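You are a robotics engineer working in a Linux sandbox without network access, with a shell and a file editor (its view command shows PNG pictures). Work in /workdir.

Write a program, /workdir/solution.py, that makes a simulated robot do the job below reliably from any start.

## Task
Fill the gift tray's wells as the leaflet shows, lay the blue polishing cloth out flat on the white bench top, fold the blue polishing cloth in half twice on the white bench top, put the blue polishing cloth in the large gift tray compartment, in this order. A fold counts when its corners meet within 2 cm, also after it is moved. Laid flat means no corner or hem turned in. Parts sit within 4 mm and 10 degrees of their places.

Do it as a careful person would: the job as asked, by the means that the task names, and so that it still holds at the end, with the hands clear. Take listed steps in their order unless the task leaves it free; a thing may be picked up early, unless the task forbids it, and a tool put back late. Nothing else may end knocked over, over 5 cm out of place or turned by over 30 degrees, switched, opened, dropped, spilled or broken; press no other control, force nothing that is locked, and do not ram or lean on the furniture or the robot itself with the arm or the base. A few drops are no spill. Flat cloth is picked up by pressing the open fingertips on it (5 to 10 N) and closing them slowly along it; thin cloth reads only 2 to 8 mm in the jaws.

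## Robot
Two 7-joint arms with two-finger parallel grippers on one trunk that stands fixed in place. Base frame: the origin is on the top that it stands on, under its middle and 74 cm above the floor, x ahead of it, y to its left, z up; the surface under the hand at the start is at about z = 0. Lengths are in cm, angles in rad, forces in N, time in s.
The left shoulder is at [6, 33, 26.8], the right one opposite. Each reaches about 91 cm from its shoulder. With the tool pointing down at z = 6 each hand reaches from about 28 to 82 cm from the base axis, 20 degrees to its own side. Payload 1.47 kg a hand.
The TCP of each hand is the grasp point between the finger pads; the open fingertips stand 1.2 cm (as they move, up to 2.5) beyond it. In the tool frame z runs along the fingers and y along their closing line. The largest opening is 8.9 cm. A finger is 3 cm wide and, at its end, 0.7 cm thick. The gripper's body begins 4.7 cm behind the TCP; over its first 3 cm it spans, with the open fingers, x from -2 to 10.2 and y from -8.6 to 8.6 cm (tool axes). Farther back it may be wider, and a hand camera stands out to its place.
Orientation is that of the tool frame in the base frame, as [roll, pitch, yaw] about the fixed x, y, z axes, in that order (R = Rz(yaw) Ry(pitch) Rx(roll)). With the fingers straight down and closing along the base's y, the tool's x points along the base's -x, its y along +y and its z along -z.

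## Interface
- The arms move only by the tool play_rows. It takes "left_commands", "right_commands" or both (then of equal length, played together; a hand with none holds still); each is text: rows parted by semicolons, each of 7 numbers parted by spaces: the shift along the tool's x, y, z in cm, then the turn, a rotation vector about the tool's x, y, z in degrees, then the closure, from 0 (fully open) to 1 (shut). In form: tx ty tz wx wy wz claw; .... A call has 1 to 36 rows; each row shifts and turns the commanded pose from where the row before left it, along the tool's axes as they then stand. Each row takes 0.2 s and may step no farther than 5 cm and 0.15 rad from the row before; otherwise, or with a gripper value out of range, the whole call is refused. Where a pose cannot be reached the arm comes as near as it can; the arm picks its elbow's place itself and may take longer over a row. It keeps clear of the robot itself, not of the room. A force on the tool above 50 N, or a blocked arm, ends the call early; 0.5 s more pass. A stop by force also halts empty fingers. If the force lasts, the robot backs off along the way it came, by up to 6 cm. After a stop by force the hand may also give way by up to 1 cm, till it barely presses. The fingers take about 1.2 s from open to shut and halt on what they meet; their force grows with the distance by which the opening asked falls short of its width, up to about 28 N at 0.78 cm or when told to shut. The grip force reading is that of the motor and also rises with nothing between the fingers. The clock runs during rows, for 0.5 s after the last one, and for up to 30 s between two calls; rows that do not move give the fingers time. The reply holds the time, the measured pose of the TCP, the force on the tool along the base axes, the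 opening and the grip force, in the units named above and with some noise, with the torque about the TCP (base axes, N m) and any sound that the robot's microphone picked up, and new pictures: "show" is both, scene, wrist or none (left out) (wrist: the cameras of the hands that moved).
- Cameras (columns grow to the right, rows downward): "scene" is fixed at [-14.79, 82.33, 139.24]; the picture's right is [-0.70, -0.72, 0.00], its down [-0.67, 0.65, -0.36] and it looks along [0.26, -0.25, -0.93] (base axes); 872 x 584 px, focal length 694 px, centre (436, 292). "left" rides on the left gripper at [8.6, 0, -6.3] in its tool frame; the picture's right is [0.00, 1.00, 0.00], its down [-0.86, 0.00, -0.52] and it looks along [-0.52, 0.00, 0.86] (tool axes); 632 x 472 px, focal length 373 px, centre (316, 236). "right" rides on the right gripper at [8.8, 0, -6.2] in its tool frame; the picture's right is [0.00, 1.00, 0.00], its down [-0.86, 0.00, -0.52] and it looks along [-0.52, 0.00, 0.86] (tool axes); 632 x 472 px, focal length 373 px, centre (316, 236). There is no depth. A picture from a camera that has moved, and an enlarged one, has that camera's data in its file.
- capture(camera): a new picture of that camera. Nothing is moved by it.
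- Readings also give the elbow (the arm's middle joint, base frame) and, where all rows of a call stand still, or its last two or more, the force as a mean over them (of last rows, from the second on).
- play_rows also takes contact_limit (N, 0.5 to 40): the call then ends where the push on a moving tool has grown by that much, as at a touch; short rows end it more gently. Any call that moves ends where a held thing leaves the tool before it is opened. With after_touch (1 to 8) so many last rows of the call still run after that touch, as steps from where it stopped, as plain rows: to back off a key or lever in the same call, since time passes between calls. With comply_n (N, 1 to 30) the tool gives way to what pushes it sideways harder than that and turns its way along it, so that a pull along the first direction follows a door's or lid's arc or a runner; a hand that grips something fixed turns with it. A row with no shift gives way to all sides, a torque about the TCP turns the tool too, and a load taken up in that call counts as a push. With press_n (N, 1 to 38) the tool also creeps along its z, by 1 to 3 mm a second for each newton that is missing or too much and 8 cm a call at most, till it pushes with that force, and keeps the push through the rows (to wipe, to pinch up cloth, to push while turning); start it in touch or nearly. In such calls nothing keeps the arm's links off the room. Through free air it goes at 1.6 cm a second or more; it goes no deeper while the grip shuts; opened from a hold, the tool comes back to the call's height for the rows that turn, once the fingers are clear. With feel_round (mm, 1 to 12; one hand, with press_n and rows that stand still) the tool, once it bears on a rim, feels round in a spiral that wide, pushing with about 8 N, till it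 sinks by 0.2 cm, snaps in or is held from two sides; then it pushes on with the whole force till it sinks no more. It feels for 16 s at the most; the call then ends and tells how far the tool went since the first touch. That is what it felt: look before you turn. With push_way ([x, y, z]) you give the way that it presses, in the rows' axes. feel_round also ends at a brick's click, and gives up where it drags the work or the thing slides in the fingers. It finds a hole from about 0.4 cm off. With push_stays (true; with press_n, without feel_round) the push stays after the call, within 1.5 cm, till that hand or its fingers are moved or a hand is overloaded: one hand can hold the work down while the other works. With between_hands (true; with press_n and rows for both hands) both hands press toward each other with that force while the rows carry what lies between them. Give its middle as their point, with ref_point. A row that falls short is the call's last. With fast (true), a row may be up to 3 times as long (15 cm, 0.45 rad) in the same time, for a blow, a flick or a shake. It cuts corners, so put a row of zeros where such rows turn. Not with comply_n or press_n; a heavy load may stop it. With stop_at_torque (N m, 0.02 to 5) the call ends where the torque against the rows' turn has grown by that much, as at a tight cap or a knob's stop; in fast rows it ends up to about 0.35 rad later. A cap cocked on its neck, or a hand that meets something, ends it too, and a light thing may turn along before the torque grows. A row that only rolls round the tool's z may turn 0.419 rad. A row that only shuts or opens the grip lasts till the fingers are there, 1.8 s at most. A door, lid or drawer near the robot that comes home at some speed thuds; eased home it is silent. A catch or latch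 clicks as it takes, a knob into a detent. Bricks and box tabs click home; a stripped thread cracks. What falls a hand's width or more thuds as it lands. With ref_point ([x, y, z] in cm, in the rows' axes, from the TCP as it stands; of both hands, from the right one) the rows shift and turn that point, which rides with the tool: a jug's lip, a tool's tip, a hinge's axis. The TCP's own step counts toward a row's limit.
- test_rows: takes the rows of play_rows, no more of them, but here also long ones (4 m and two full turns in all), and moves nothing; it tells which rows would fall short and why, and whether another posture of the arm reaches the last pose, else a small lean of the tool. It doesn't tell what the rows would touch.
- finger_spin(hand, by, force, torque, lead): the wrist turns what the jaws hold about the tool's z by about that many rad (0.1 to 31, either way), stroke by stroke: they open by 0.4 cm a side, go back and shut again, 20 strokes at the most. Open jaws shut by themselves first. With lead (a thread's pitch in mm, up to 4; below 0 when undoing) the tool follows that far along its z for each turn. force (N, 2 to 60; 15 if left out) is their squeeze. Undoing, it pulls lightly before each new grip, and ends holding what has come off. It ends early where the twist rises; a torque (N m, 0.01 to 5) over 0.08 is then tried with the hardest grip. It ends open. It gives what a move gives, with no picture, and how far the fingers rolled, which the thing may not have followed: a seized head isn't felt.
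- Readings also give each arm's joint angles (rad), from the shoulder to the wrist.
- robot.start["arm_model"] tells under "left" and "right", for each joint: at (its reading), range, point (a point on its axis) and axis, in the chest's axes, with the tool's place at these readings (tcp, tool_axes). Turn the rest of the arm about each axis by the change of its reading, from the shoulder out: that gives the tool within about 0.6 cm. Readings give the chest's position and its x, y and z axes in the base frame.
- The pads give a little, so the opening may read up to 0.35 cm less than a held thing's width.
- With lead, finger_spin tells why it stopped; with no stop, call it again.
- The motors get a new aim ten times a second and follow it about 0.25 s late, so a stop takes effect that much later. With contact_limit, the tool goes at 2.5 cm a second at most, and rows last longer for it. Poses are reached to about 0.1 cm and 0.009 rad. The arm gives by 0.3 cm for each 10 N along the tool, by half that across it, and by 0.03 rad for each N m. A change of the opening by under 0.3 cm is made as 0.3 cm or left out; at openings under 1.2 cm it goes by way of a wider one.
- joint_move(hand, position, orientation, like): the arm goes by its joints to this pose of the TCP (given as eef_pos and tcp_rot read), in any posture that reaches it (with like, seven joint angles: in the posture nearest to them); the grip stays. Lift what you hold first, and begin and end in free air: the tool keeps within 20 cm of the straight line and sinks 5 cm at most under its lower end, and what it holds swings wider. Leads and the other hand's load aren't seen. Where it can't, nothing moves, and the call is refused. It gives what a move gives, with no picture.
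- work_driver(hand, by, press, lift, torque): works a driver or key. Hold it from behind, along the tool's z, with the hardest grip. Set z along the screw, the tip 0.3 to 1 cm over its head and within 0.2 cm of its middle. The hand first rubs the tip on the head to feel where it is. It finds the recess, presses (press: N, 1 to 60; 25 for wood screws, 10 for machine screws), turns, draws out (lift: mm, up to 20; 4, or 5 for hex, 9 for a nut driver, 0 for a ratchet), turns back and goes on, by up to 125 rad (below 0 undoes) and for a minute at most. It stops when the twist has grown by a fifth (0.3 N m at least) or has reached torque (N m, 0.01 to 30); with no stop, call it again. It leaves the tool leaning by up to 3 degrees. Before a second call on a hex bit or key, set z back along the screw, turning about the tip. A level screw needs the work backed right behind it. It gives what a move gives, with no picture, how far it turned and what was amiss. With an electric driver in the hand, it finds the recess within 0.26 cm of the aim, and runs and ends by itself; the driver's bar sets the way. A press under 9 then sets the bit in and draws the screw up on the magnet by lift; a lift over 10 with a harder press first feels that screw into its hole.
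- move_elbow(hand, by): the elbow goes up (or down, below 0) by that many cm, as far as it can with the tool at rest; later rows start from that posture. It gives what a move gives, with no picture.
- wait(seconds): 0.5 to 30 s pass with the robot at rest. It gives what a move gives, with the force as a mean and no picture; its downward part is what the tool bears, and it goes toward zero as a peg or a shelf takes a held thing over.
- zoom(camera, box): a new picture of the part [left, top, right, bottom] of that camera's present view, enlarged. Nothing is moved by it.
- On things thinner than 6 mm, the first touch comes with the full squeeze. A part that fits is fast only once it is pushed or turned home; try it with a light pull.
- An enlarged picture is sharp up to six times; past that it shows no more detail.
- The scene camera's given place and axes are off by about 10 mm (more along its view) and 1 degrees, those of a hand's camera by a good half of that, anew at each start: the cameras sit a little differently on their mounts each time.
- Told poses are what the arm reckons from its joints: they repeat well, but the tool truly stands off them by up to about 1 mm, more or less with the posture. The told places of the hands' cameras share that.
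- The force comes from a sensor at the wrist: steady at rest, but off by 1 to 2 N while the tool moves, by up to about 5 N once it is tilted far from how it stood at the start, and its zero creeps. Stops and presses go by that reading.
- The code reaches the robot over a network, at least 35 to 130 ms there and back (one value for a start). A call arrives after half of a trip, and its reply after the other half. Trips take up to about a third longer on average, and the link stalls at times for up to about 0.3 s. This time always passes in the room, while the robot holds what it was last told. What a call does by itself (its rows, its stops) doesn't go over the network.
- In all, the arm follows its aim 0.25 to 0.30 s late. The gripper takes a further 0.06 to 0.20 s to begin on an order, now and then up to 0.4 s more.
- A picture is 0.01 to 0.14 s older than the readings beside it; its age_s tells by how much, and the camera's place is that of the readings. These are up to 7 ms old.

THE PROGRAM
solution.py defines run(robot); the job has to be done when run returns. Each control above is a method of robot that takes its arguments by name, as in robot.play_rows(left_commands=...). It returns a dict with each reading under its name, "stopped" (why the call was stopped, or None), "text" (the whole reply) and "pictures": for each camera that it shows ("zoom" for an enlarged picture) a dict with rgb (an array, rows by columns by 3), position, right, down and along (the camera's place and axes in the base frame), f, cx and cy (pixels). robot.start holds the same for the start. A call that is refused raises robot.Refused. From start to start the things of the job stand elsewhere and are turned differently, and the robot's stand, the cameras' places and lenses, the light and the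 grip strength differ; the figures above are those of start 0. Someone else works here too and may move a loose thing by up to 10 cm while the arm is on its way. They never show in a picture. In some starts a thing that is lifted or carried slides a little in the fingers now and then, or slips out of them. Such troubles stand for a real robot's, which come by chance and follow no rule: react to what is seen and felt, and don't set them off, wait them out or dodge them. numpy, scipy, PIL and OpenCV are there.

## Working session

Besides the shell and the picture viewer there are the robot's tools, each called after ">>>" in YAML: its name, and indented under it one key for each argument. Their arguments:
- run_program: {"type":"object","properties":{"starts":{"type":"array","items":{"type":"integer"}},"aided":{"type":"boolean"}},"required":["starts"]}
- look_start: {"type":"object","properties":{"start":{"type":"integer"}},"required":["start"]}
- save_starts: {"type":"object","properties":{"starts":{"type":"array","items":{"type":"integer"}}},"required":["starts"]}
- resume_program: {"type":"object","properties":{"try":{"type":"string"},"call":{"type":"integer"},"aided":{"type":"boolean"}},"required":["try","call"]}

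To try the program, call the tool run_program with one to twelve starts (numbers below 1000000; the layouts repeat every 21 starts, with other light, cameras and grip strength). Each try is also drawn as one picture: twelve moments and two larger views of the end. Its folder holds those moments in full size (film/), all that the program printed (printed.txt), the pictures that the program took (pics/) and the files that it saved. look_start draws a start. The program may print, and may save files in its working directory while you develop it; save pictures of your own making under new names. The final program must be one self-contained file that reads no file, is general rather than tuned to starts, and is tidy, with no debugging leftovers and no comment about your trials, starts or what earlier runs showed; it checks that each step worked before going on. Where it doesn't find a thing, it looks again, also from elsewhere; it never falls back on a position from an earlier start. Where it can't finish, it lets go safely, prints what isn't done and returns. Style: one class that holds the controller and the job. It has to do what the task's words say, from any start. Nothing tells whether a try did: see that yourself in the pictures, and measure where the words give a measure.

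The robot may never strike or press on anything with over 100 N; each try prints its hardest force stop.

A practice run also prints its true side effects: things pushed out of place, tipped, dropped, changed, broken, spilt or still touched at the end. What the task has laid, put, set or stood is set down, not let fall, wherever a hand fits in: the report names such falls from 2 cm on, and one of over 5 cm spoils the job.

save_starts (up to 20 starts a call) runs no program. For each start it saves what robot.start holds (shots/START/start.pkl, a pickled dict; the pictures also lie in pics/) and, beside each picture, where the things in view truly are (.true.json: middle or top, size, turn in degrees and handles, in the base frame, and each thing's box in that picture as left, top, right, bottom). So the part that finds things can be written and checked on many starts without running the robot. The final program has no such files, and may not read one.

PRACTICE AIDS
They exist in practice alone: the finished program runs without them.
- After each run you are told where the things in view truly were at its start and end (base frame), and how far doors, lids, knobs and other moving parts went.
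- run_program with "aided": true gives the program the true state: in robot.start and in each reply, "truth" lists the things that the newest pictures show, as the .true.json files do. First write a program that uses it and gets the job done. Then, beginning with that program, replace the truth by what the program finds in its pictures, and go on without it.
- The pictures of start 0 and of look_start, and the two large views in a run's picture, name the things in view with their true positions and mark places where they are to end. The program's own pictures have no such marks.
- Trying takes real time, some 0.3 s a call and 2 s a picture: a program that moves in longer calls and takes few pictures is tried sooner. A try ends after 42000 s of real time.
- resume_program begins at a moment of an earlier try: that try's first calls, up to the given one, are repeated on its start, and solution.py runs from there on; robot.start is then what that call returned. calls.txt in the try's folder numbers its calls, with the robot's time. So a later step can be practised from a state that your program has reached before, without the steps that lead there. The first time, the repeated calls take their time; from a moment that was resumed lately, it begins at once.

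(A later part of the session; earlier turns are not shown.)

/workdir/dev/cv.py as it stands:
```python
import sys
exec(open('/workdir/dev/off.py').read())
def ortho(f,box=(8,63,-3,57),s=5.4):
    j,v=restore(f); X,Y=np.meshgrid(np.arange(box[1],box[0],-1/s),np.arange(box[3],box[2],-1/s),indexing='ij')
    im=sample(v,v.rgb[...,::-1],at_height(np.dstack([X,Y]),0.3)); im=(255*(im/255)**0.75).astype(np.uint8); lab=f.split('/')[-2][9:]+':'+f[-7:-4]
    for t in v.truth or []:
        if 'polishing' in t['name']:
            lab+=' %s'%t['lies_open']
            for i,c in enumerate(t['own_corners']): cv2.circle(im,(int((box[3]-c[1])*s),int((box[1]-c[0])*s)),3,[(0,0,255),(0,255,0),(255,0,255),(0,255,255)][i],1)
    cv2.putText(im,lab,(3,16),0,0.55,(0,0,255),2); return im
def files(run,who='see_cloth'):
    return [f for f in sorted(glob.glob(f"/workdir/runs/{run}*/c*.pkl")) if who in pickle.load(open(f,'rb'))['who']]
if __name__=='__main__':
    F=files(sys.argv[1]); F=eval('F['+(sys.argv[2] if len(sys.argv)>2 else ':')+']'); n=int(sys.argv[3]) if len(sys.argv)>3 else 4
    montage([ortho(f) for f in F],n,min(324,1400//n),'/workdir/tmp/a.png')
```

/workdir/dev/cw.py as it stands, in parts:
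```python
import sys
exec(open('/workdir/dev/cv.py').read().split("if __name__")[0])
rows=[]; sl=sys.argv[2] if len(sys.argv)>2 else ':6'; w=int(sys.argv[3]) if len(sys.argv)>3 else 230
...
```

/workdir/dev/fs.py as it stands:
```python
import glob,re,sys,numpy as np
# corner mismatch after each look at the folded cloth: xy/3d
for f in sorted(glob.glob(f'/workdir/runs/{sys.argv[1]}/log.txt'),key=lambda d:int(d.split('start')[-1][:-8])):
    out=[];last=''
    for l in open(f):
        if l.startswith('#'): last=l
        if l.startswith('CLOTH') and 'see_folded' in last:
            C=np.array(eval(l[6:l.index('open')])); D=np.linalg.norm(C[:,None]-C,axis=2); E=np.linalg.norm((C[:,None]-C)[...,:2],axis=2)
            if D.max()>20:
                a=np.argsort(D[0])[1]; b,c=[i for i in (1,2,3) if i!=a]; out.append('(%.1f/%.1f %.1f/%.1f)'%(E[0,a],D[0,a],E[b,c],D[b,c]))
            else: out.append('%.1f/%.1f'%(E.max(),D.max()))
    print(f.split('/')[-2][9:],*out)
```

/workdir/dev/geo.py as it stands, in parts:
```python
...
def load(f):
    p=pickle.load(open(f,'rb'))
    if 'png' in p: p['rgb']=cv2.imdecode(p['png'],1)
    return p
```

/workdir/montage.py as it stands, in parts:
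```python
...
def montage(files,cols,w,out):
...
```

>>> run_program:
  starts: [2,8,9,10,11,12,13,15,16,17,18,19]
  aided: true

```text
start 2: the program ran to its end; ended at 671 s after 345 calls; force stops 0; side effects: none; picture: runs/078_start2/film.png
truly, at the start (base frame, cm): gift tray middle [16.7, 78.7, 1.1], turned -90.0 degrees; napkin ring middle [36.5, 51.2, 1.4], turned -115.0 degrees; thimble middle [41.9, 33.0, 1.4], turned -81.0 degrees; napkin ring middle [31.8, 61.0, 1.4], turned -109.0 degrees; pill pot middle [33.7, 41.7, 1.6], turned -77.0 degrees; polish phial middle [24.8, 63.9, 2.6], turned -66.0 degrees; brooch mount middle [17.0, 93.6, 1.3], turned -89.0 degrees; blue polishing cloth middle [19.5, 44.7, 1.6], its own corners [[13.6, 49.4, 0.1], [9.6, 43.4, 1.0], [29.2, 41.0, 0.1], [22.7, 53.4, 0.1]], 26% lying open; white bench top top [29.6, 19.2, 0.0], turned -90.0 degrees; large gift tray compartment top [10.5, 78.7, 0.4], turned -90.0 degrees; yellow t-shirt middle [19.9, -7.1, 3.2], its own corners (two of the hem, then the upper outer ends) [[12.0, -7.5, 0.1], [19.2, -6.7, 0.1], [24.8, -16.9, 0.1], [14.4, 0.6, 0.1]], the middle of its top edge [28.3, -9.3, 0.5], 20% lying open
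truly, at the end (base frame, cm): gift tray middle [16.7, 78.7, 1.1], turned -90.0 degrees; napkin ring middle [23.3, 72.2, 1.9], turned -145.0 degrees; thimble middle [23.2, 78.6, 1.9], turned -96.0 degrees; napkin ring middle [23.4, 85.1, 1.9], turned -123.0 degrees; pill pot middle [29.4, 85.1, 2.1], turned -137.0 degrees; polish phial middle [29.5, 78.7, 3.1], turned -66.0 degrees; brooch mount middle [29.5, 72.2, 1.8], turned -90.0 degrees; blue polishing cloth middle [8.8, 78.7, 0.9], its own corners [[16.3, 85.5, 0.6], [14.9, 84.6, 0.6], [15.1, 85.8, 1.5], [16.1, 85.3, 1.2]], 26% lying open; white bench top top [29.6, 19.2, 0.0], turned -90.0 degrees; large gift tray compartment top [10.5, 78.7, 0.4], turned -90.0 degrees; yellow t-shirt middle [19.9, -7.1, 3.2], its own corners (two of the hem, then the upper outer ends) [[12.0, -7.5, 0.1], [19.2, -6.7, 0.1], [24.8, -16.9, 0.1], [14.4, 0.6, 0.1]], the middle of its top edge [28.3, -9.3, 0.5], 20% lying open; leaflet middle [51.7, 72.5, 13.3], turned -93.0 degrees
DONE

start 8: the program ran to its end; ended at 1320 s after 571 calls; force stops 0; side effects: none; picture: runs/078_start8/film.png
truly, at the start (base frame, cm): gift tray middle [14.2, 80.4, 1.1], turned -94.0 degrees; napkin ring middle [25.6, 55.0, 1.4], turned -91.0 degrees; thimble middle [38.7, 29.5, 1.4], turned -56.0 degrees; napkin ring middle [37.0, 64.5, 1.4], turned -52.0 degrees; pill pot middle [31.5, 32.2, 1.6], turned -99.0 degrees; polish phial middle [35.2, 48.3, 2.6], turned -126.0 degrees; brooch mount middle [14.2, 96.0, 1.3], turned -99.0 degrees; blue polishing cloth middle [19.5, 44.7, 1.6], its own corners [[13.7, 49.4, 0.1], [9.6, 43.4, 1.0], [29.2, 41.0, 0.1], [22.7, 53.4, 0.1]], 26% lying open; white bench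 top top [29.6, 19.2, 0.0], turned -90.0 degrees; large gift tray compartment top [8.0, 80.9, 0.4], turned -94.0 degrees; yellow t-shirt middle [19.9, -7.1, 3.2], its own corners (two of the hem, then the upper outer ends) [[12.0, -7.5, 0.1], [19.2, -6.7, 0.1], [24.8, -16.9, 0.1], [14.4, 0.6, 0.1]], the middle of its top edge [28.3, -9.3, 0.5], 20% lying open
truly, at the end (base frame, cm): gift tray middle [14.2, 80.3, 1.1], turned -94.0 degrees; napkin ring middle [21.4, 86.2, 1.9], turned -120.0 degrees; thimble middle [20.7, 79.8, 1.9], turned -71.0 degrees; napkin ring middle [20.3, 73.4, 1.9], turned -73.0 degrees; pill pot middle [27.3, 85.8, 2.1], turned 24.0 degrees; polish phial middle [26.9, 79.4, 3.1], turned -126.0 degrees; brooch mount middle [26.4, 73.0, 1.8], turned -94.0 degrees; blue polishing cloth middle [34.2, 25.4, 0.3], its own corners [[27.8, 43.5, 0.1], [50.0, 31.4, 0.2], [37.2, 9.7, 2.4], [18.4, 20.9, 0.1]], 86% lying open; white bench top top [29.6, 19.2, 0.0], turned -90.0 degrees; large gift tray compartment top [8.0, 80.8, 0.4], turned -94.0 degrees; yellow t-shirt middle [19.9, -7.1, 3.2], its own corners (two of the hem, then the upper outer ends) [[12.0, -7.5, 0.1], [19.2, -6.7, 0.1], [24.8, -16.9, 0.1], [14.4, 0.6, 0.1]], the middle of its top edge [28.3, -9.3, 0.5], 20% lying open; leaflet middle [51.9, 72.7, 13.3], turned -87.0 degrees
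FAIL RuntimeError("the cloth couldn't be laid flat")

start 9: the program ran to its end; ended at 944 s after 449 calls; force stops 0; side effects: none; picture: runs/078_start9/film.png
truly, at the start (base frame, cm): gift tray middle [15.0, 74.0, 1.1], turned -75.0 degrees; napkin ring middle [31.2, 50.0, 1.4], turned -95.0 degrees; thimble middle [34.2, 33.5, 1.4], turned -115.0 degrees; napkin ring middle [37.9, 64.7, 1.4], turned -90.0 degrees; pill pot middle [38.3, 43.2, 1.6], turned -102.0 degrees; polish phial middle [49.6, 45.0, 2.6], turned -76.0 degrees; brooch mount middle [24.7, 98.0, 1.3], turned -74.0 degrees; blue polishing cloth middle [19.5, 44.7, 1.6], its own corners [[13.7, 49.4, 0.1], [9.6, 43.4, 1.0], [29.2, 41.0, 0.1], [22.7, 53.4, 0.1]], 26% lying open; white bench top top [29.6, 19.2, 0.0], turned -90.0 degrees; large gift tray compartment top [9.0, 72.4, 0.4], turned -75.0 degrees; yellow t-shirt middle [19.9, -7.1, 3.2], its own corners (two of the hem, then the upper outer ends) [[12.0, -7.5, 0.1], [19.2, -6.7, 0.1], [24.8, -16.9, 0.1], [14.4, 0.6, 0.1]], the middle of its top edge [28.3, -9.3, 0.5], 20% lying open
truly, at the end (base frame, cm): gift tray middle [15.0, 74.0, 1.1], turned -75.0 degrees; napkin ring middle [19.7, 81.8, 1.9], turned -95.0 degrees; thimble middle [21.4, 75.7, 1.9], turned -114.0 degrees; napkin ring middle [23.1, 69.6, 1.9], turned -105.0 degrees; pill pot middle [25.7, 83.4, 2.1], turned -177.0 degrees; polish phial middle [27.3, 77.3, 3.1], turned -46.0 degrees; brooch mount middle [28.9, 71.1, 1.8], turned -75.0 degrees; blue polishing cloth middle [7.5, 72.1, 0.8], its own corners [[13.0, 80.2, 0.8], [12.8, 79.7, 0.7], [12.1, 80.7, 1.4], [12.0, 79.3, 1.4]], 26% lying open; large gift tray compartment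 top [9.0, 72.4, 0.4], turned -75.0 degrees; yellow t-shirt middle [19.9, -7.1, 3.2], its own corners (two of the hem, then the upper outer ends) [[12.0, -7.5, 0.1], [19.2, -6.7, 0.1], [24.8, -16.9, 0.1], [14.4, 0.6, 0.1]], the middle of its top edge [28.3, -9.3, 0.5], 20% lying open; leaflet middle [52.6, 71.7, 13.3], turned -87.0 degrees
DONE

start 10: the program ran to its end; ended at 775 s after 383 calls; force stops 0; side effects: none; picture: runs/078_start10/film.png
truly, at the start (base frame, cm): gift tray middle [24.9, 80.3, 1.1], turned -89.0 degrees; napkin ring middle [33.2, 41.3, 1.4], turned -97.0 degrees; thimble middle [40.9, 29.3, 1.4], turned -88.0 degrees; napkin ring middle [31.5, 56.0, 1.4], turned -83.0 degrees; pill pot middle [44.9, 37.1, 1.6], turned -89.0 degrees; polish phial middle [38.7, 61.1, 2.6], turned -83.0 degrees; brooch mount middle [12.9, 96.8, 1.3], turned -71.0 degrees; blue polishing cloth middle [19.5, 44.7, 1.6], its own corners [[13.6, 49.4, 0.1], [9.6, 43.4, 1.0], [29.2, 41.0, 0.1], [22.7, 53.4, 0.1]], 26% lying open; white bench top top [29.6, 19.2, 0.0], turned -90.0 degrees; large gift tray compartment top [18.6, 80.2, 0.4], turned -89.0 degrees; yellow t-shirt middle [19.9, -7.1, 3.2], its own corners (two of the hem, then the upper outer ends) [[12.0, -7.5, 0.1], [19.2, -6.7, 0.1], [24.8, -16.9, 0.1], [14.4, 0.6, 0.1]], the middle of its top edge [28.3, -9.3, 0.5], 20% lying open
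truly, at the end (base frame, cm): gift tray middle [24.9, 80.2, 1.1], turned -89.0 degrees; napkin ring middle [31.6, 73.8, 1.9], turned -98.0 degrees; brooch mount middle [37.7, 73.9, 1.8], turned -90.0 degrees; blue polishing cloth middle [7.3, 50.3, 0.2], its own corners [[21.3, 56.5, 1.3], [-7.5, 55.8, 0.3], [-5.5, 57.9, 0.1], [21.9, 57.3, 0.2]], 50% lying open; white bench top top [29.6, 19.2, 0.0], turned -90.0 degrees; yellow t-shirt middle [19.9, -7.1, 3.2], its own corners (two of the hem, then the upper outer ends) [[12.0, -7.5, 0.1], [19.2, -6.7, 0.1], [24.8, -16.9, 0.1], [14.4, 0.6, 0.1]], the middle of its top edge [28.3, -9.3, 0.5], 20% lying open; leaflet middle [53.1, 67.6, 13.3], turned -89.0 degrees
FAIL RuntimeError("the cloth couldn't be slid to the edge")

start 11: the program ran to its end; ended at 399 s after 259 calls; force stops 0; side effects: none; picture: runs/078_start11/film.png
truly, at the start (base frame, cm): gift tray middle [15.0, 78.2, 1.1], turned -91.0 degrees; napkin ring middle [26.8, 54.3, 1.4], turned -104.0 degrees; napkin ring middle [35.7, 69.5, 1.4], turned -110.0 degrees; pill pot middle [29.1, 33.1, 1.6], turned -98.0 degrees; polish phial middle [34.8, 62.6, 2.6], turned -94.0 degrees; brooch mount middle [25.1, 95.2, 1.3], turned -101.0 degrees; blue polishing cloth middle [19.5, 44.7, 1.6], its own corners [[13.7, 49.4, 0.1], [9.6, 43.4, 1.0], [29.2, 41.0, 0.1], [22.7, 53.4, 0.1]], 26% lying open; white bench top top [29.6, 19.2, 0.0], turned -90.0 degrees; large gift tray compartment top [8.7, 78.4, 0.4], turned -91.0 degrees; yellow t-shirt middle [19.9, -7.1, 3.2], its own corners (two of the hem, then the upper outer ends) [[12.0, -7.5, 0.1], [19.2, -6.7, 0.1], [24.8, -16.9, 0.1], [14.4, 0.6, 0.1]], the middle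 of its top edge [28.3, -9.3, 0.5], 20% lying open
truly, at the end (base frame, cm): gift tray middle [15.1, 78.3, 1.1], turned -91.0 degrees; napkin ring middle [22.5, 69.3, 3.4], turned -103.0 degrees; thimble middle [21.7, 78.1, 1.9], turned -68.0 degrees; brooch mount middle [27.7, 71.7, 1.8], turned -91.0 degrees; blue polishing cloth middle [19.5, 44.7, 1.6], its own corners [[13.7, 49.4, 0.1], [9.6, 43.4, 1.0], [29.2, 41.0, 0.1], [22.7, 53.4, 0.1]], 26% lying open; white bench top top [29.6, 19.2, 0.0], turned -90.0 degrees; large gift tray compartment top [8.9, 78.4, 0.4], turned -91.0 degrees; yellow t-shirt middle [19.9, -7.1, 3.2], its own corners (two of the hem, then the upper outer ends) [[12.0, -7.5, 0.1], [19.2, -6.7, 0.1], [24.8, -16.9, 0.1], [14.4, 0.6, 0.1]], the middle of its top edge [28.3, -9.3, 0.5], 20% lying open; leaflet middle [52.1, 68.8, 13.3], turned -87.0 degrees
FAIL RuntimeError("the ring couldn't be seated")

start 12: the program ran to its end; ended at 1265 s after 541 calls; force stops 0; side effects: none; picture: runs/078_start12/film.png
truly, at the start (base frame, cm): gift tray middle [14.8, 70.1, 1.1], turned -89.0 degrees; napkin ring middle [46.3, 39.4, 1.4], turned -96.0 degrees; thimble middle [34.2, 31.3, 1.4], turned -99.0 degrees; napkin ring middle [29.3, 53.7, 1.4], turned -64.0 degrees; pill pot middle [37.3, 43.7, 1.6], turned -57.0 degrees; polish phial middle [38.7, 61.4, 2.6], turned -96.0 degrees; brooch mount middle [22.2, 87.4, 1.3], turned -58.0 degrees; blue polishing cloth middle [19.5, 44.7, 1.6], its own corners [[13.6, 49.4, 0.1], [9.6, 43.4, 1.0], [29.2, 41.0, 0.1], [22.7, 53.4, 0.1]], 26% lying open; white bench top top [29.6, 19.2, 0.0], turned -90.0 degrees; large gift tray compartment top [8.5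, 70.0, 0.4], turned -89.0 degrees; yellow t-shirt middle [19.9, -7.1, 3.2], its own corners (two of the hem, then the upper outer ends) [[12.0, -7.5, 0.1], [19.2, -6.7, 0.1], [24.8, -16.9, 0.1], [14.4, 0.6, 0.1]], the middle of its top edge [28.3, -9.3, 0.5], 20% lying open
truly, at the end (base frame, cm): gift tray middle [14.8, 70.1, 1.1], turned -89.0 degrees; blue polishing cloth middle [34.7, 25.9, 0.2], its own corners [[27.8, 45.0, 0.8], [53.4, 32.0, 0.4], [40.8, 7.0, 0.1], [16.2, 19.5, 1.0]], 96% lying open; white bench top top [29.6, 19.2, 0.0], turned -90.0 degrees; large gift tray compartment top [8.6, 70.0, 0.4], turned -89.0 degrees; yellow t-shirt middle [19.9, -7.1, 3.2], its own corners (two of the hem, then the upper outer ends) [[12.0, -7.5, 0.1], [19.2, -6.7, 0.1], [24.8, -16.9, 0.1], [14.4, 0.6, 0.1]], the middle of its top edge [28.3, -9.3, 0.5], 20% lying open; leaflet middle [52.6, 72.6, 13.3], turned -91.0 degrees
FAIL RuntimeError("the cloth couldn't be laid flat")

start 13: the program ran to its end; ended at 917 s after 453 calls; force stops 0; side effects: none; picture: runs/078_start13/film.png
truly, at the start (base frame, cm): gift tray middle [22.8, 80.4, 1.1], turned -95.0 degrees; napkin ring middle [29.4, 58.1, 1.4], turned -91.0 degrees; thimble middle [32.0, 25.1, 1.4], turned -76.0 degrees; napkin ring middle [34.8, 64.9, 1.4], turned -70.0 degrees; pill pot middle [42.9, 38.7, 1.6], turned -109.0 degrees; polish phial middle [43.1, 45.4, 2.6], turned -81.0 degrees; brooch mount middle [11.8, 95.6, 1.3], turned -85.0 degrees; blue polishing cloth middle [19.5, 44.7, 1.6], its own corners [[13.6, 49.4, 0.1], [9.6, 43.4, 1.0], [29.2, 41.0, 0.1], [22.7, 53.4, 0.1]], 26% lying open; white bench top top [29.6, 19.2, 0.0], turned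 -90.0 degrees; large gift tray compartment top [16.6, 80.9, 0.4], turned -95.0 degrees; yellow t-shirt middle [19.9, -7.1, 3.2], its own corners (two of the hem, then the upper outer ends) [[12.0, -7.5, 0.1], [19.2, -6.7, 0.1], [24.8, -16.9, 0.1], [14.4, 0.6, 0.1]], the middle of its top edge [28.3, -9.3, 0.5], 20% lying open
truly, at the end (base frame, cm): gift tray middle [22.8, 80.4, 1.1], turned -95.0 degrees; napkin ring middle [28.9, 73.5, 1.9], turned -106.0 degrees; thimble middle [29.4, 79.8, 1.9], turned -91.0 degrees; napkin ring middle [29.9, 86.3, 1.9], turned -100.0 degrees; pill pot middle [36.1, 85.8, 2.1], turned -78.0 degrees; polish phial middle [35.5, 79.4, 3.1], turned -82.0 degrees; brooch mount middle [35.0, 73.0, 1.8], turned -94.0 degrees; blue polishing cloth middle [15.1, 81.1, 0.9], its own corners [[22.8, 87.7, 1.2], [21.3, 85.9, 0.9], [21.8, 87.5, 1.0], [22.4, 86.7, 0.6]], 26% lying open; large gift tray compartment top [16.6, 80.9, 0.4], turned -95.0 degrees; yellow t-shirt middle [19.9, -7.1, 3.2], its own corners (two of the hem, then the upper outer ends) [[12.0, -7.5, 0.1], [19.2, -6.7, 0.1], [24.8, -16.9, 0.1], [14.4, 0.6, 0.1]], the middle of its top edge [28.3, -9.3, 0.5], 20% lying open; leaflet middle [52.1, 73.4, 13.3], turned -92.0 degrees
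DONE

start 15: the program ran to its end; ended at 678 s after 345 calls; force stops 0; side effects: polishing cloth is still touched; picture: runs/078_start15/film.png
truly, at the start (base frame, cm): gift tray middle [16.4, 70.4, 1.1], turned -87.0 degrees; napkin ring middle [34.5, 51.3, 1.4], turned -61.0 degrees; thimble middle [36.1, 44.8, 1.4], turned -70.0 degrees; napkin ring middle [38.1, 69.9, 1.4], turned -86.0 degrees; pill pot middle [26.1, 32.1, 1.6], turned -68.0 degrees; polish phial middle [37.9, 59.2, 2.6], turned -89.0 degrees; brooch mount middle [9.2, 94.3, 1.3], turned -89.0 degrees; blue polishing cloth middle [19.5, 44.7, 1.6], its own corners [[13.7, 49.4, 0.1], [9.6, 43.4, 1.0], [29.2, 41.0, 0.1], [22.7, 53.4, 0.1]], 26% lying open; white bench top top [29.6, 19.2, 0.0], turned -90.0 degrees; large gift tray compartment top [10.1, 70.1, 0.4], turned -87.0 degrees; yellow t-shirt middle [19.9, -7.1, 3.2], its own corners (two of the hem, then the upper outer ends) [[12.0, -7.5, 0.1], [19.2, -6.7, 0.1], [24.8, -16.9, 0.1], [14.4, 0.6, 0.1]], the middle of its top edge [28.3, -9.3, 0.5], 20% lying open
truly, at the end (base frame, cm): gift tray middle [16.4, 70.4, 1.1], turned -87.0 degrees; napkin ring middle [23.3, 64.4, 1.9], turned -115.0 degrees; polish phial middle [29.2, 71.1, 3.1], turned -89.0 degrees; brooch mount middle [29.3, 64.6, 1.8], turned -87.0 degrees; blue polishing cloth middle [34.5, 25.0, 0.4], its own corners [[41.3, 6.1, 0.1], [21.4, 17.7, 3.3], [27.1, 42.5, 1.0], [52.4, 32.2, 0.3]], 89% lying open; white bench top top [29.6, 19.2, 0.0], turned -90.0 degrees; yellow t-shirt middle [19.9, -7.1, 3.2], its own corners (two of the hem, then the upper outer ends) [[12.0, -7.5, 0.1], [19.2, -6.7, 0.1], [24.8, -16.9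, 0.1], [14.4, 0.6, 0.1]], the middle of its top edge [28.3, -9.3, 0.5], 20% lying open; leaflet middle [52.1, 72.1, 13.3], turned -88.0 degrees
FAIL RuntimeError('stopped in row 4 (left hand): the held thing left the tool; the commanded pose is now the measured one')

start 16: the program ran to its end; ended at 812 s after 402 calls; force stops 0; side effects: none; picture: runs/078_start16/film.png
truly, at the start (base frame, cm): gift tray middle [16.3, 73.0, 1.1], turned -93.0 degrees; napkin ring middle [37.4, 50.3, 1.4], turned -74.0 degrees; thimble middle [35.0, 39.5, 1.4], turned -111.0 degrees; napkin ring middle [25.9, 58.0, 1.4], turned -98.0 degrees; pill pot middle [29.4, 51.1, 1.6], turned -95.0 degrees; polish phial middle [38.1, 60.3, 2.6], turned -76.0 degrees; brooch mount middle [20.4, 88.4, 1.3], turned -129.0 degrees; blue polishing cloth middle [19.5, 44.7, 1.6], its own corners [[13.6, 49.4, 0.1], [9.6, 43.4, 1.0], [29.2, 41.0, 0.1], [22.7, 53.4, 0.1]], 26% lying open; white bench top top [29.6, 19.2, 0.0], turned -90.0 degrees; large gift tray compartment top [10.0, 73.3, 0.4], turned -93.0 degrees; yellow t-shirt middle [19.9, -7.1, 3.2], its own corners (two of the hem, then the upper outer ends) [[12.0, -7.5, 0.1], [19.2, -6.7, 0.1], [24.8, -16.9, 0.1], [14.4, 0.6, 0.1]], the middle of its top edge [28.3, -9.3, 0.5], 20% lying open
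truly, at the end (base frame, cm): gift tray middle [16.3, 72.8, 1.1], turned -93.0 degrees; napkin ring middle [22.5, 66.0, 1.9], turned -104.0 degrees; thimble middle [22.9, 72.4, 1.9], turned -125.0 degrees; napkin ring middle [23.3, 78.8, 1.9], turned -127.0 degrees; pill pot middle [29.4, 78.4, 2.1], turned 175.0 degrees; polish phial middle [29.0, 72.1, 3.1], turned -75.0 degrees; brooch mount middle [28.6, 65.7, 1.8], turned -93.0 degrees; blue polishing cloth middle [8.5, 73.6, 0.8], its own corners [[14.6, 78.9, 1.9], [15.6, 79.3, 1.2], [15.5, 80.2, 2.0], [15.4, 79.9, 1.7]], 26% lying open; white bench top top [29.6, 19.2, 0.0], turned -90.0 degrees; large gift tray compartment top [10.1, 73.2, 0.4], turned -93.0 degrees; yellow t-shirt middle [19.9, -7.1, 3.2], its own corners (two of the hem, then the upper outer ends) [[12.0, -7.5, 0.1], [19.2, -6.7, 0.1], [24.8, -16.9, 0.1], [14.4, 0.6, 0.1]], the middle of its top edge [28.3, -9.3, 0.5], 20% lying open; leaflet middle [51.7, 71.3, 13.3], turned -92.0 degrees
DONE

start 17: the program ran to its end; ended at 758 s after 383 calls; force stops 0; side effects: none; picture: runs/078_start17/film.png
truly, at the start (base frame, cm): gift tray middle [15.7, 77.0, 1.1], turned -93.0 degrees; napkin ring middle [45.7, 46.1, 1.4], turned -96.0 degrees; thimble middle [33.4, 24.6, 1.4], turned -91.0 degrees; napkin ring middle [30.7, 56.6, 1.4], turned -63.0 degrees; pill pot middle [37.7, 43.9, 1.6], turned -99.0 degrees; polish phial middle [39.3, 59.9, 2.6], turned -77.0 degrees; brooch mount middle [25.5, 94.2, 1.3], turned -112.0 degrees; blue polishing cloth middle [19.5, 44.7, 1.6], its own corners [[13.6, 49.4, 0.1], [9.6, 43.4, 1.0], [29.2, 41.0, 0.1], [22.7, 53.4, 0.1]], 26% lying open; white bench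 top top [29.6, 19.2, 0.0], turned -90.0 degrees; large gift tray compartment top [9.5, 77.3, 0.4], turned -93.0 degrees; yellow t-shirt middle [19.9, -7.1, 3.2], its own corners (two of the hem, then the upper outer ends) [[12.0, -7.5, 0.1], [19.2, -6.7, 0.1], [24.8, -16.9, 0.1], [14.4, 0.6, 0.1]], the middle of its top edge [28.3, -9.3, 0.5], 20% lying open
truly, at the end (base frame, cm): gift tray middle [15.7, 76.9, 1.1], turned -93.0 degrees; napkin ring middle [22.1, 70.2, 1.9], turned -95.0 degrees; thimble middle [22.4, 76.6, 1.9], turned -106.0 degrees; napkin ring middle [22.6, 83.1, 1.9], turned -78.0 degrees; pill pot middle [28.7, 82.6, 2.1], turned 156.0 degrees; polish phial middle [28.4, 76.2, 3.1], turned -77.0 degrees; brooch mount middle [28.1, 69.9, 1.8], turned -93.0 degrees; blue polishing cloth middle [7.4, 77.7, 1.1], its own corners [[12.3, 85.1, 1.0], [11.4, 82.2, 1.3], [15.1, 79.2, 0.6], [15.1, 83.8, 0.8]], 26% lying open; large gift tray compartment top [9.5, 77.3, 0.4], turned -93.0 degrees; yellow t-shirt middle [19.9, -7.1, 3.2], its own corners (two of the hem, then the upper outer ends) [[12.0, -7.5, 0.1], [19.2, -6.7, 0.1], [24.8, -16.9, 0.1], [14.4, 0.6, 0.1]], the middle of its top edge [28.3, -9.3, 0.5], 20% lying open; leaflet middle [52.6, 74.1, 13.3], turned -91.0 degrees
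DONE

start 18: the program ran to its end; ended at 732 s after 374 calls; force stops 0; side effects: none; picture: runs/078_start18/film.png
truly, at the start (base frame, cm): gift tray middle [14.7, 68.6, 1.1], turned -81.0 degrees; napkin ring middle [48.5, 38.5, 1.4], turned -78.0 degrees; thimble middle [37.7, 27.0, 1.4], turned -66.0 degrees; napkin ring middle [36.2, 68.7, 1.4], turned -73.0 degrees; pill pot middle [38.9, 44.3, 1.6], turned -122.0 degrees; polish phial middle [30.5, 49.9, 2.6], turned -78.0 degrees; brooch mount middle [13.7, 90.0, 1.3], turned -102.0 degrees; blue polishing cloth middle [19.5, 44.7, 1.6], its own corners [[13.7, 49.4, 0.1], [9.6, 43.4, 1.0], [29.2, 41.0, 0.1], [22.7, 53.4, 0.1]], 26% lying open; white bench top top [29.6, 19.2, 0.0], turned -90.0 degrees; large gift tray compartment top [8.5, 67.6, 0.4], turned -81.0 degrees; yellow t-shirt middle [19.9, -7.1, 3.2], its own corners (two of the hem, then the upper outer ends) [[12.0, -7.5, 0.1], [19.2, -6.7, 0.1], [24.8, -16.9, 0.1], [14.4, 0.6, 0.1]], the middle of its top edge [28.3, -9.3, 0.5], 20% lying open
truly, at the end (base frame, cm): gift tray middle [14.8, 68.5, 1.1], turned -81.0 degrees; napkin ring middle [22.2, 63.2, 1.9], turned -78.0 degrees; thimble middle [21.3, 69.6, 1.9], turned -66.0 degrees; napkin ring middle [20.3, 75.9, 1.9], turned -104.0 degrees; pill pot middle [26.3, 76.8, 2.1], turned 133.0 degrees; polish phial middle [27.3, 70.5, 3.1], turned -63.0 degrees; brooch mount middle [28.3, 64.2, 1.8], turned -81.0 degrees; blue polishing cloth middle [-0.3, 47.4, 0.4], its own corners [[6.2, 55.2, 0.2], [6.0, 54.2, 0.4], [5.0, 54.6, 1.4], [4.7, 53.7, 0.6]], 26% lying open; white bench top top [29.6, 19.2, 0.0], turned -90.0 degrees; large gift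 tray compartment top [8.6, 67.6, 0.4], turned -81.0 degrees; yellow t-shirt middle [19.9, -7.1, 3.2], its own corners (two of the hem, then the upper outer ends) [[12.0, -7.5, 0.1], [19.2, -6.7, 0.1], [24.8, -16.9, 0.1], [14.4, 0.6, 0.1]], the middle of its top edge [28.3, -9.3, 0.5], 20% lying open; leaflet middle [50.6, 73.0, 13.3], turned -89.0 degrees
FAIL RuntimeError("the cloth couldn't be slid to the edge")

start 19: the program ran to its end; ended at 1209 s after 541 calls; force stops 0; side effects: none; picture: runs/078_start19/film.png
truly, at the start (base frame, cm): gift tray middle [13.9, 77.6, 1.1], turned -82.0 degrees; napkin ring middle [33.3, 50.1, 1.4], turned -52.0 degrees; thimble middle [39.2, 33.8, 1.4], turned -88.0 degrees; napkin ring middle [39.5, 66.6, 1.4], turned -102.0 degrees; pill pot middle [33.7, 42.8, 1.6], turned -66.0 degrees; polish phial middle [32.5, 59.2, 2.6], turned -77.0 degrees; brooch mount middle [19.9, 95.6, 1.3], turned -92.0 degrees; blue polishing cloth middle [19.5, 44.7, 1.6], its own corners [[13.6, 49.4, 0.1], [9.6, 43.4, 1.0], [29.2, 41.0, 0.1], [22.7, 53.4, 0.1]], 26% lying open; large gift tray compartment top [7.7, 76.7, 0.4], turned -82.0 degrees
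truly, at the end (base frame, cm): gift tray middle [13.9, 77.5, 1.1], turned -82.0 degrees; napkin ring middle [19.5, 84.8, 1.9], turned -67.0 degrees; thimble middle [20.5, 78.5, 1.9], turned -89.0 degrees; napkin ring middle [21.4, 72.2, 1.9], turned -101.0 degrees; pill pot middle [25.5, 85.8, 2.1], turned -157.0 degrees; polish phial middle [26.5, 79.4, 3.1], turned -78.0 degrees; brooch mount middle [27.4, 73.1, 1.8], turned -82.0 degrees; blue polishing cloth middle [6.4, 76.5, 0.9], its own corners [[11.2, 84.8, 0.6], [11.9, 83.6, 1.1], [11.8, 84.0, 0.6], [12.4, 84.3, 0.9]], 26% lying open; large gift tray compartment top [7.7, 76.6, 0.4], turned -82.0 degrees; yellow t-shirt middle [19.9, -7.1, 3.2], its own corners (two of the hem, then the upper outer ends) [[12.0, -7.5, 0.1], [19.2, -6.7, 0.1], [24.8, -16.9, 0.1], [14.4, 0.6, 0.1]], the middle of its top edge [28.3, -9.3, 0.5], 20% lying open; leaflet middle [53.1, 68.1, 13.3], turned -90.0 degrees
DONE
```

```bash
cd /workdir; cat > dev/su.py <<'E'
import glob,re,sys
# compact story of the spreading, per start
for f in sorted(glob.glob(f'/workdir/runs/{sys.argv[1]}/log.txt'),key=lambda d:int(d.split('start')[-1][:-8])):
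    out=[];last='';n=0;op=''
    for l in open(f):
        if l.startswith('#'):
            last=l
            if 'draw_out>bite ' in l: out.append('OPEN')
            if 'spread_cloth>stroke>lift_off' in l or 'smooth>' in l:
                if out[-1]!='STROKE': out.append('STROKE')
        elif l.startswith('CLOTH'): op=l.split('open ')[1].split()[0]
        elif l.startswith('FRAME') and 'see_folded' not in last:
            a=float(l.split()[2]); v=lambda k:[float(x) for x in re.search(k+r' \[([^\]]*)\]',l)[1].split()]
            s='\n   %s %s'%(last.split()[0],op or a) if a>0.9 else '[%s %s]'%(last.split()[0],op or a)
            if a>0.9: s+=' min%.1f sk%s st%s b%s'%(min(v('sides')),l.split('skew ')[1].split()[0],l.split('stray ')[1].split()[0],','.join('%.1f'%x for x in v('blunt')))
            out.append(s)
        elif '= hang' in l: out.append('h%.1f'%float(l.split()[2]))
        elif '= bite F' in l: out.append('nobite')
        elif '!!' in l and 'stopped in row' not in l.split('RAISE')[0]: out.append('<'+re.sub(r'; the commanded pose is now the measured one|stopped in row \d+|row \d+:? ','',l.strip()[3:])[:110]+'>')
    print('==',f.split('/')[-2][9:],*out)
E
python3 dev/su.py '078_*'; python3 dev/fs.py '078_*'
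```

```text
== 2 [#167 0.26] OPEN h28.8 h25.7 <right hand OOR: (the arm would meet the other arm; short by 0.1 cm and 0.087 rad)> h24.6 h25.6 [#220 0.87] h25.6 
   #242 0.98 min28.3 sk0.7 st0.6 b0.5,0.6,0.2,0.6 [#267 0.51] [#277 0.51] [#286 0.5] [#306 0.26] [#315 0.26] [#345 0.26]
== 8 [#195 0.26] OPEN h28.8 h22.4 <right hand OOR: (the arm would meet the other arm; short by 0.1 cm and 0.105 rad)> h24.4 [#244 0.4] OPEN <left hand OOR: row 1> h29.0 h23.6 h23.2 h23.6 [#298 0.78] h24.4 [#320 0.86] h25.6 [#342 0.85] h23.9 
   #364 0.88 min25.7 sk0.1 st0.6 b0.5,0.6,0.2,0.6 h25.4 [#386 0.85] OPEN h28.9 h25.8 <right hand OOR: (the arm would meet the other arm; short by 0.1 cm and 0.087 rad)> h24.4 h25.5 [#439 0.72] h22.0 
   #461 0.88 min24.4 sk3.1 st1.1 b0.7,1.1,0.2,0.5 h25.5 
   #483 0.91 min26.7 sk0.0 st1.3 b0.7,0.1,1.3,0.6 h23.9 
   #505 0.89 min25.3 sk1.1 st0.9 b0.1,0.9,0.1,0.2 h25.3 [#527 0.85] OPEN h28.8 h23.6 <right hand OOR: (the arm would meet the other arm; short by 0.1 cm and 0.105 rad)> h23.2 h23.6 <RAISE the cloth couldn't be laid flat run>run>work>pack_cloth>spread_cloth>
== 9 [#202 0.26] OPEN h28.6 h22.9 <right hand OOR: (the arm would meet the other arm; short by 0.1 cm and 0.105 rad)> h24.5 [#251 0.68] h25.5 
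   #273 0.94 min27.3 sk0.4 st1.6 b1.2,0.7,0.3,1.1 h25.4 
   #295 0.97 min28.4 sk1.6 st1.3 b0.5,0.5,1.3,1.3 
   #310 0.97 min28.5 sk1.8 st1.2 b0.3,0.6,1.2,0.6 h25.3 
   #332 0.97 min28.0 sk1.1 st1.7 b0.3,0.6,1.7,0.7 
   #346 0.98 min28.2 sk1.5 st0.7 b0.2,0.5,0.5,0.7 [#371 0.51] [#381 0.5] [#390 0.49] [#410 0.26] [#419 0.26] [#449 0.26]
== 10 [#179 0.26] OPEN h28.9 h22.1 <right hand OOR: (the arm would meet the other arm; short by 0.1 cm and 0.087 rad)> <right hand OOR: row 1> h21.9 h22.2 [#233 0.69] h17.1 
   #254 0.92 min25.8 sk3.0 st3.3 b1.0,3.3,1.0,0.4 h25.4 
   #276 0.96 min28.5 sk1.5 st2.4 b0.8,0.5,2.4,1.2 h24.6 
   #298 0.98 min28.2 sk0.4 st1.0 b1.0,0.7,0.3,1.0 
   #311 0.98 min28.1 sk0.4 st1.0 b1.0,0.8,0.3,0.7 [#337 0.5] <NEAR SILL 0.27 left slide>travel>move> [#347 0.5] [#356 0.5] [#365 0.5] [#374 0.5] [#383 0.5] <RAISE the cloth couldn't be slid to the edge run>run>work>pack_cloth>slide_to_edge>
== 11 <RAISE the ring couldn't be seated run>run>work><lambda>>fill_wells>
== 12 [#166 0.26] OPEN h28.8 h22.6 <right hand OOR: (the arm would meet the other arm; short by 0.1 cm and 0.087 rad)> h23.1 [#215 0.57] h20.1 [#237 0.84] h19.7 
   #259 0.97 min28.4 sk1.0 st2.4 b2.4,0.8,0.1,0.7 h25.3 
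   #281 0.9 min25.0 sk1.0 st2.5 b0.6,0.3,0.3,2.5 h23.0 
   #303 0.89 min23.9 sk2.3 st2.5 b2.5,0.1,0.4,0.6 OPEN h28.8 h22.1 <right hand OOR: (the arm would meet the other arm; short by 0.1 cm and 0.087 rad)> h20.9 h22.0 [#355 0.45] OPEN h21.7 <RAISE no room for the left hand bite>lay_edge>stroke>best_way> [#399 0.45] OPEN <RAISE no room for the right hand take_trailing_corner>bite>touch_down>best_way> [#424 0.35] OPEN h27.6 <RAISE no room for the left hand take_trailing_corner>bite>touch_down>best_way> [#459 0.27] <RAISE no room for the left hand draw_out>bite>touch_down>best_way> OPEN h25.3 h21.9 <right hand OOR: (the arm would meet the other arm; short by 0.0 cm and 0.07 rad)> h22.1 <right hand OOR: (the arm would meet the other arm; short by 0.9 cm and 0.087 rad)> <RAISE the left hand fell short of its goal spread_cloth>open_out>lay_by_hem>steer>follow> [#506 0.58] h21.7 
   #528 0.93 min27.6 sk0.2 st1.7 b0.8,0.8,0.0,1.7 h23.4 <RAISE the cloth couldn't be laid flat run>run>work>pack_cloth>spread_cloth>
== 13 [#196 0.26] OPEN h28.9 h23.2 <right hand OOR: (the arm would meet the other arm; short by 0.1 cm and 0.087 rad)> h21.7 h23.2 
   #250 0.87 min26.0 sk1.0 st2.8 b0.3,0.6,0.8,2.8 h21.1 
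   #271 0.94 min28.0 sk1.4 st1.0 b0.1,0.4,1.0,0.4 
   #284 0.95 min28.0 sk1.9 st0.9 b0.1,0.4,0.9,0.4 h25.4 
   #306 0.97 min28.1 sk1.3 st1.4 b0.3,0.8,0.6,1.4 
   #319 0.98 min28.4 sk1.8 st0.8 b0.4,0.8,0.4,0.2 h25.6 
   #341 0.99 min28.6 sk0.9 st0.7 b0.7,0.5,0.7,0.6 [#366 0.51] [#376 0.49] [#385 0.49] [#394 0.5] [#414 0.25] [#423 0.26] [#453 0.26]
== 15 [#187 0.26] OPEN h28.8 h22.4 <right hand OOR: (the arm would meet the other arm; short by 0.1 cm and 0.087 rad)> h23.8 [#236 0.68] h25.4 
   #258 0.93 min25.5 sk2.0 st1.5 b0.7,0.4,0.3,1.5 h25.6 
   #280 0.93 min24.9 sk2.4 st1.3 b1.3,0.2,0.4,0.5 h25.5 
   #302 0.97 min28.0 sk0.6 st1.0 b1.0,0.6,0.3,0.5 h25.4 
   #324 0.97 min28.2 sk0.6 st1.1 b1.1,0.2,0.7,0.8 
   #337 0.97 min28.2 sk0.3 st1.1 b1.1,0.4,0.6,0.8 <RAISE  (left hand): the held thing left the tool work>pack_cloth>fold_away>steer>follow>
== 16 [#167 0.26] OPEN h28.8 h25.4 <right hand OOR: (the arm would meet the other arm; short by 0.2 cm and 0.122 rad)> h24.3 h25.6 [#220 0.79] h25.4 
   #242 0.92 min25.1 sk1.4 st1.2 b0.2,0.3,0.2,1.1 h25.4 
   #264 0.9 min23.7 sk1.9 st1.7 b1.0,0.2,0.6,0.5 h25.5 
   #286 0.97 min27.9 sk0.1 st1.4 b0.2,0.7,0.7,1.4 
   #299 0.98 min28.0 sk0.4 st0.9 b0.2,0.5,0.7,0.6 [#324 0.5] <NEAR SILL 0.31 left slide>travel>move> [#334 0.49] [#343 0.49] [#363 0.26] [#372 0.25] [#402 0.26]
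== 17 [#174 0.26] OPEN h28.8 h21.2 <right hand OOR: (the arm would meet the other arm; short by 0.0 cm and 0.07 rad)> h23.1 [#223 0.59] h15.9 
   #245 0.87 min25.0 sk0.4 st2.3 b0.8,2.3,0.0,1.3 h25.8 
   #267 0.96 min27.9 sk0.2 st0.9 b0.3,0.4,0.3,0.9 
   #280 0.96 min27.9 sk0.4 st0.7 b0.3,0.3,0.5,0.7 [#305 0.45] <NEAR SILL 0.32 left slide>travel>move> [#315 0.45] [#324 0.45] [#344 0.24] [#353 0.25] [#383 0.26]
== 18 [#170 0.26] OPEN h28.9 h21.6 <right hand OOR: (the arm would meet the other arm; short by 0.1 cm and 0.087 rad)> h22.7 [#219 0.7] h24.0 
   #241 0.97 min28.0 sk1.0 st0.9 b0.9,0.5,0.3,0.6 [#266 0.5] <NEAR SILL 0.33 left slide>travel>move> [#276 0.49] [#285 0.49] [#305 0.26] [#320 0.25] [#335 0.26] [#347 0.26] [#362 0.26] [#374 0.26] <RAISE the cloth couldn't be slid to the edge run>run>work>pack_cloth>slide_to_edge>
== 19 [#174 0.26] OPEN h28.8 h20.5 <right hand OOR: row 1> h23.7 [#224 0.48] OPEN h28.9 h23.7 h23.1 h24.0 
   #276 0.98 min28.7 sk0.6 st0.6 b0.6,0.0,0.4,0.4 h25.5 <RAISE  (left hand): the held thing left the tool spread_cloth>lay_again>lay_by_hem>steer>follow> [#296 0.7] OPEN h28.7 h21.8 h22.7 [#345 0.61] h24.2 
   #367 0.96 min27.6 sk0.4 st1.5 b1.5,0.7,1.4,0.6 h23.7 
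   #389 0.97 min28.4 sk0.6 st1.7 b0.4,1.2,0.4,1.7 
   #402 0.97 min28.4 sk0.5 st1.7 b0.4,1.2,0.4,1.7 h25.6 
   #424 0.98 min28.6 sk0.7 st1.5 b0.6,0.0,1.5,1.3 
   #438 0.98 min28.5 sk0.6 st0.7 b0.5,0.1,0.7,0.7 <right hand OOR: (the arm would meet the robot's body; short by 0.3 cm and 0.0 rad)> [#463 0.5] [#473 0.49] [#482 0.5] [#502 0.25] [#511 0.24] [#541 0.26]
2 (1.8/1.8 0.9/1.1) (1.9/1.9 0.9/1.1) (2.0/2.0 1.0/1.0) 2.9/3.1 3.1/3.3 1.7/1.7
8
9 (1.0/1.1 0.8/0.8) (1.0/1.1 0.9/0.9) (1.0/1.1 1.1/1.5) 1.4/1.6 1.3/1.5 1.4/1.5
10 (1.1/1.7 1.6/1.8) (1.0/1.5 1.6/1.8) (1.1/1.5 2.0/2.1) (1.0/1.5 2.6/2.7) (1.1/1.5 2.8/2.9) (1.0/1.5 2.9/2.9)
11
12
13 (0.8/1.8 1.1/2.0) (0.8/1.8 1.1/2.0) (0.9/1.8 1.1/2.1) (0.8/1.8 1.1/2.6) 2.3/2.4 2.4/2.5 2.3/2.4
15
16 (2.2/3.0 0.8/1.3) (2.2/3.1 0.7/1.2) (2.2/3.0 0.6/1.4) 2.1/2.1 2.1/2.1 1.6/1.6
17 (3.4/3.6 4.2/4.2) (3.5/3.7 4.4/4.4) (3.5/3.6 4.3/4.4) 5.4/5.5 5.4/5.4 6.5/6.5
18 (1.3/1.4 2.7/3.8) (1.4/1.4 2.6/3.8) (1.2/1.3 1.3/4.0) 2.1/2.1 2.1/2.2 2.1/2.2 2.1/2.2 2.1/2.2 2.1/2.2 2.1/2.2 2.1/2.1 2.1/2.1 2.1/2.2 2.1/2.2 2.1/2.2 2.1/2.2 2.1/2.2
19 (1.9/2.0 0.9/0.9) (1.8/1.9 0.8/0.9) (1.8/1.8 0.8/0.9) 2.2/2.2 2.1/2.1 1.4/1.5
```

```bash
cd /workdir && python3 dev/cf.py '078_*' 0:1 370 see_folded 4
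```

```text
(no output)
```

View /workdir/tmp/a.png

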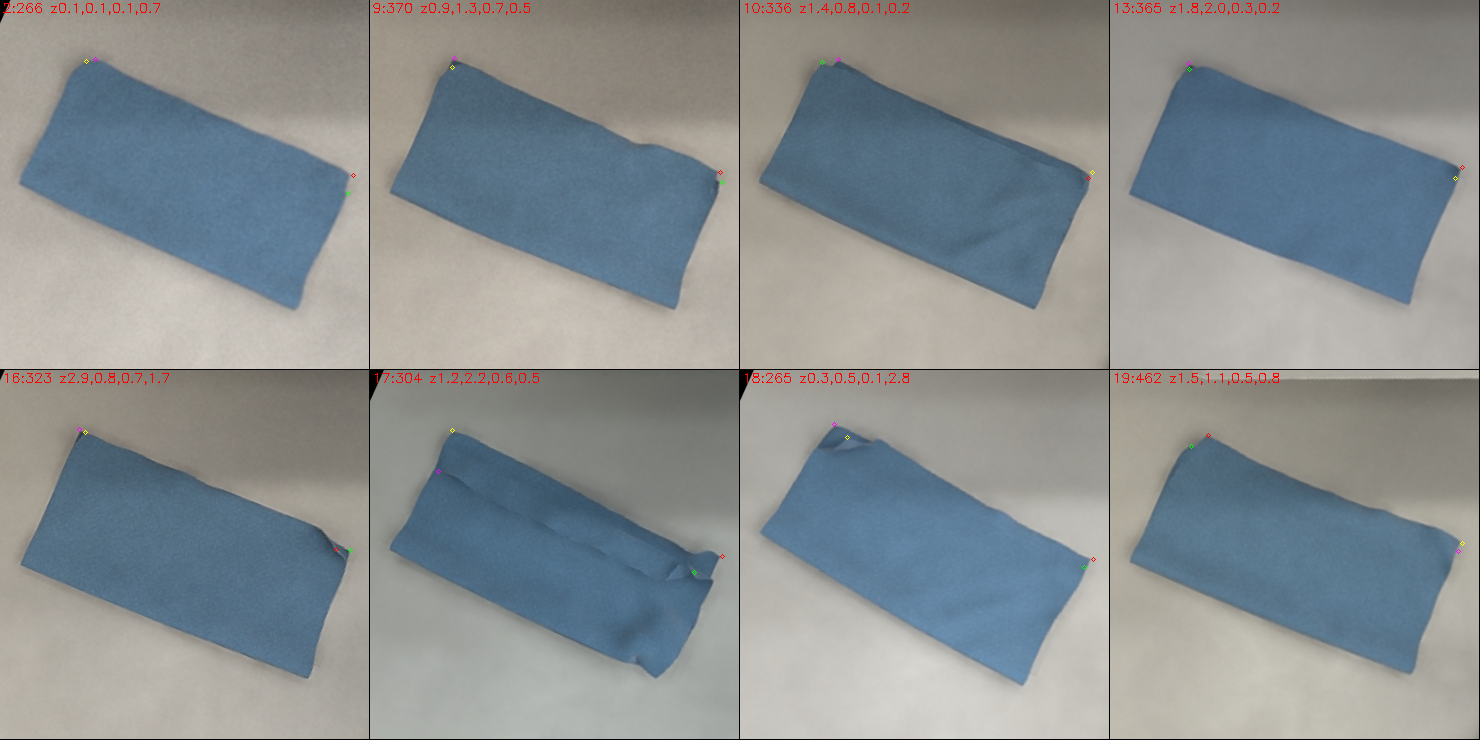

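```bash
cd /workdir && cat > dev/cp.py <<'E'
import sys
exec(open('/workdir/dev/cv.py').read().split("if __name__")[0])
# ortho views: RUN cols width start:call,call ...
ims=[]
for a in sys.argv[4:]:
    s,cs=a.split(':')
    for c in cs.split(','):
        f=[f for f in sorted(glob.glob(f'/workdir/runs/{sys.argv[1]}_start{s}/c*.pkl')) if int(f.split('/c')[-1][:-4])<=int(c)][-1]
        im=ortho(f,(10,60,0,50),6); T=[t for t in pickle.load(open(f,'rb'))['truth'] or [] if 'polishing' in t['name']]
        if T: cv2.putText(im,'z '+' '.join(k+'%.1f'%q[2] for k,q in zip('rgmy',T[0]['own_corners'])),(3,294),0,0.55,(0,0,255),2)
        ims.append(im)
montage(ims,int(sys.argv[2]),int(sys.argv[3]),'/workdir/tmp/a.png')
E
python3 dev/cp.py 078 6 255 8:298,320,342,364,483,505 15:236,258,280 16:220,242,264 12:215,237,259,281,303 2:220 9:251,273 17:223,245,280 19:276
```

```text
(no output)
```

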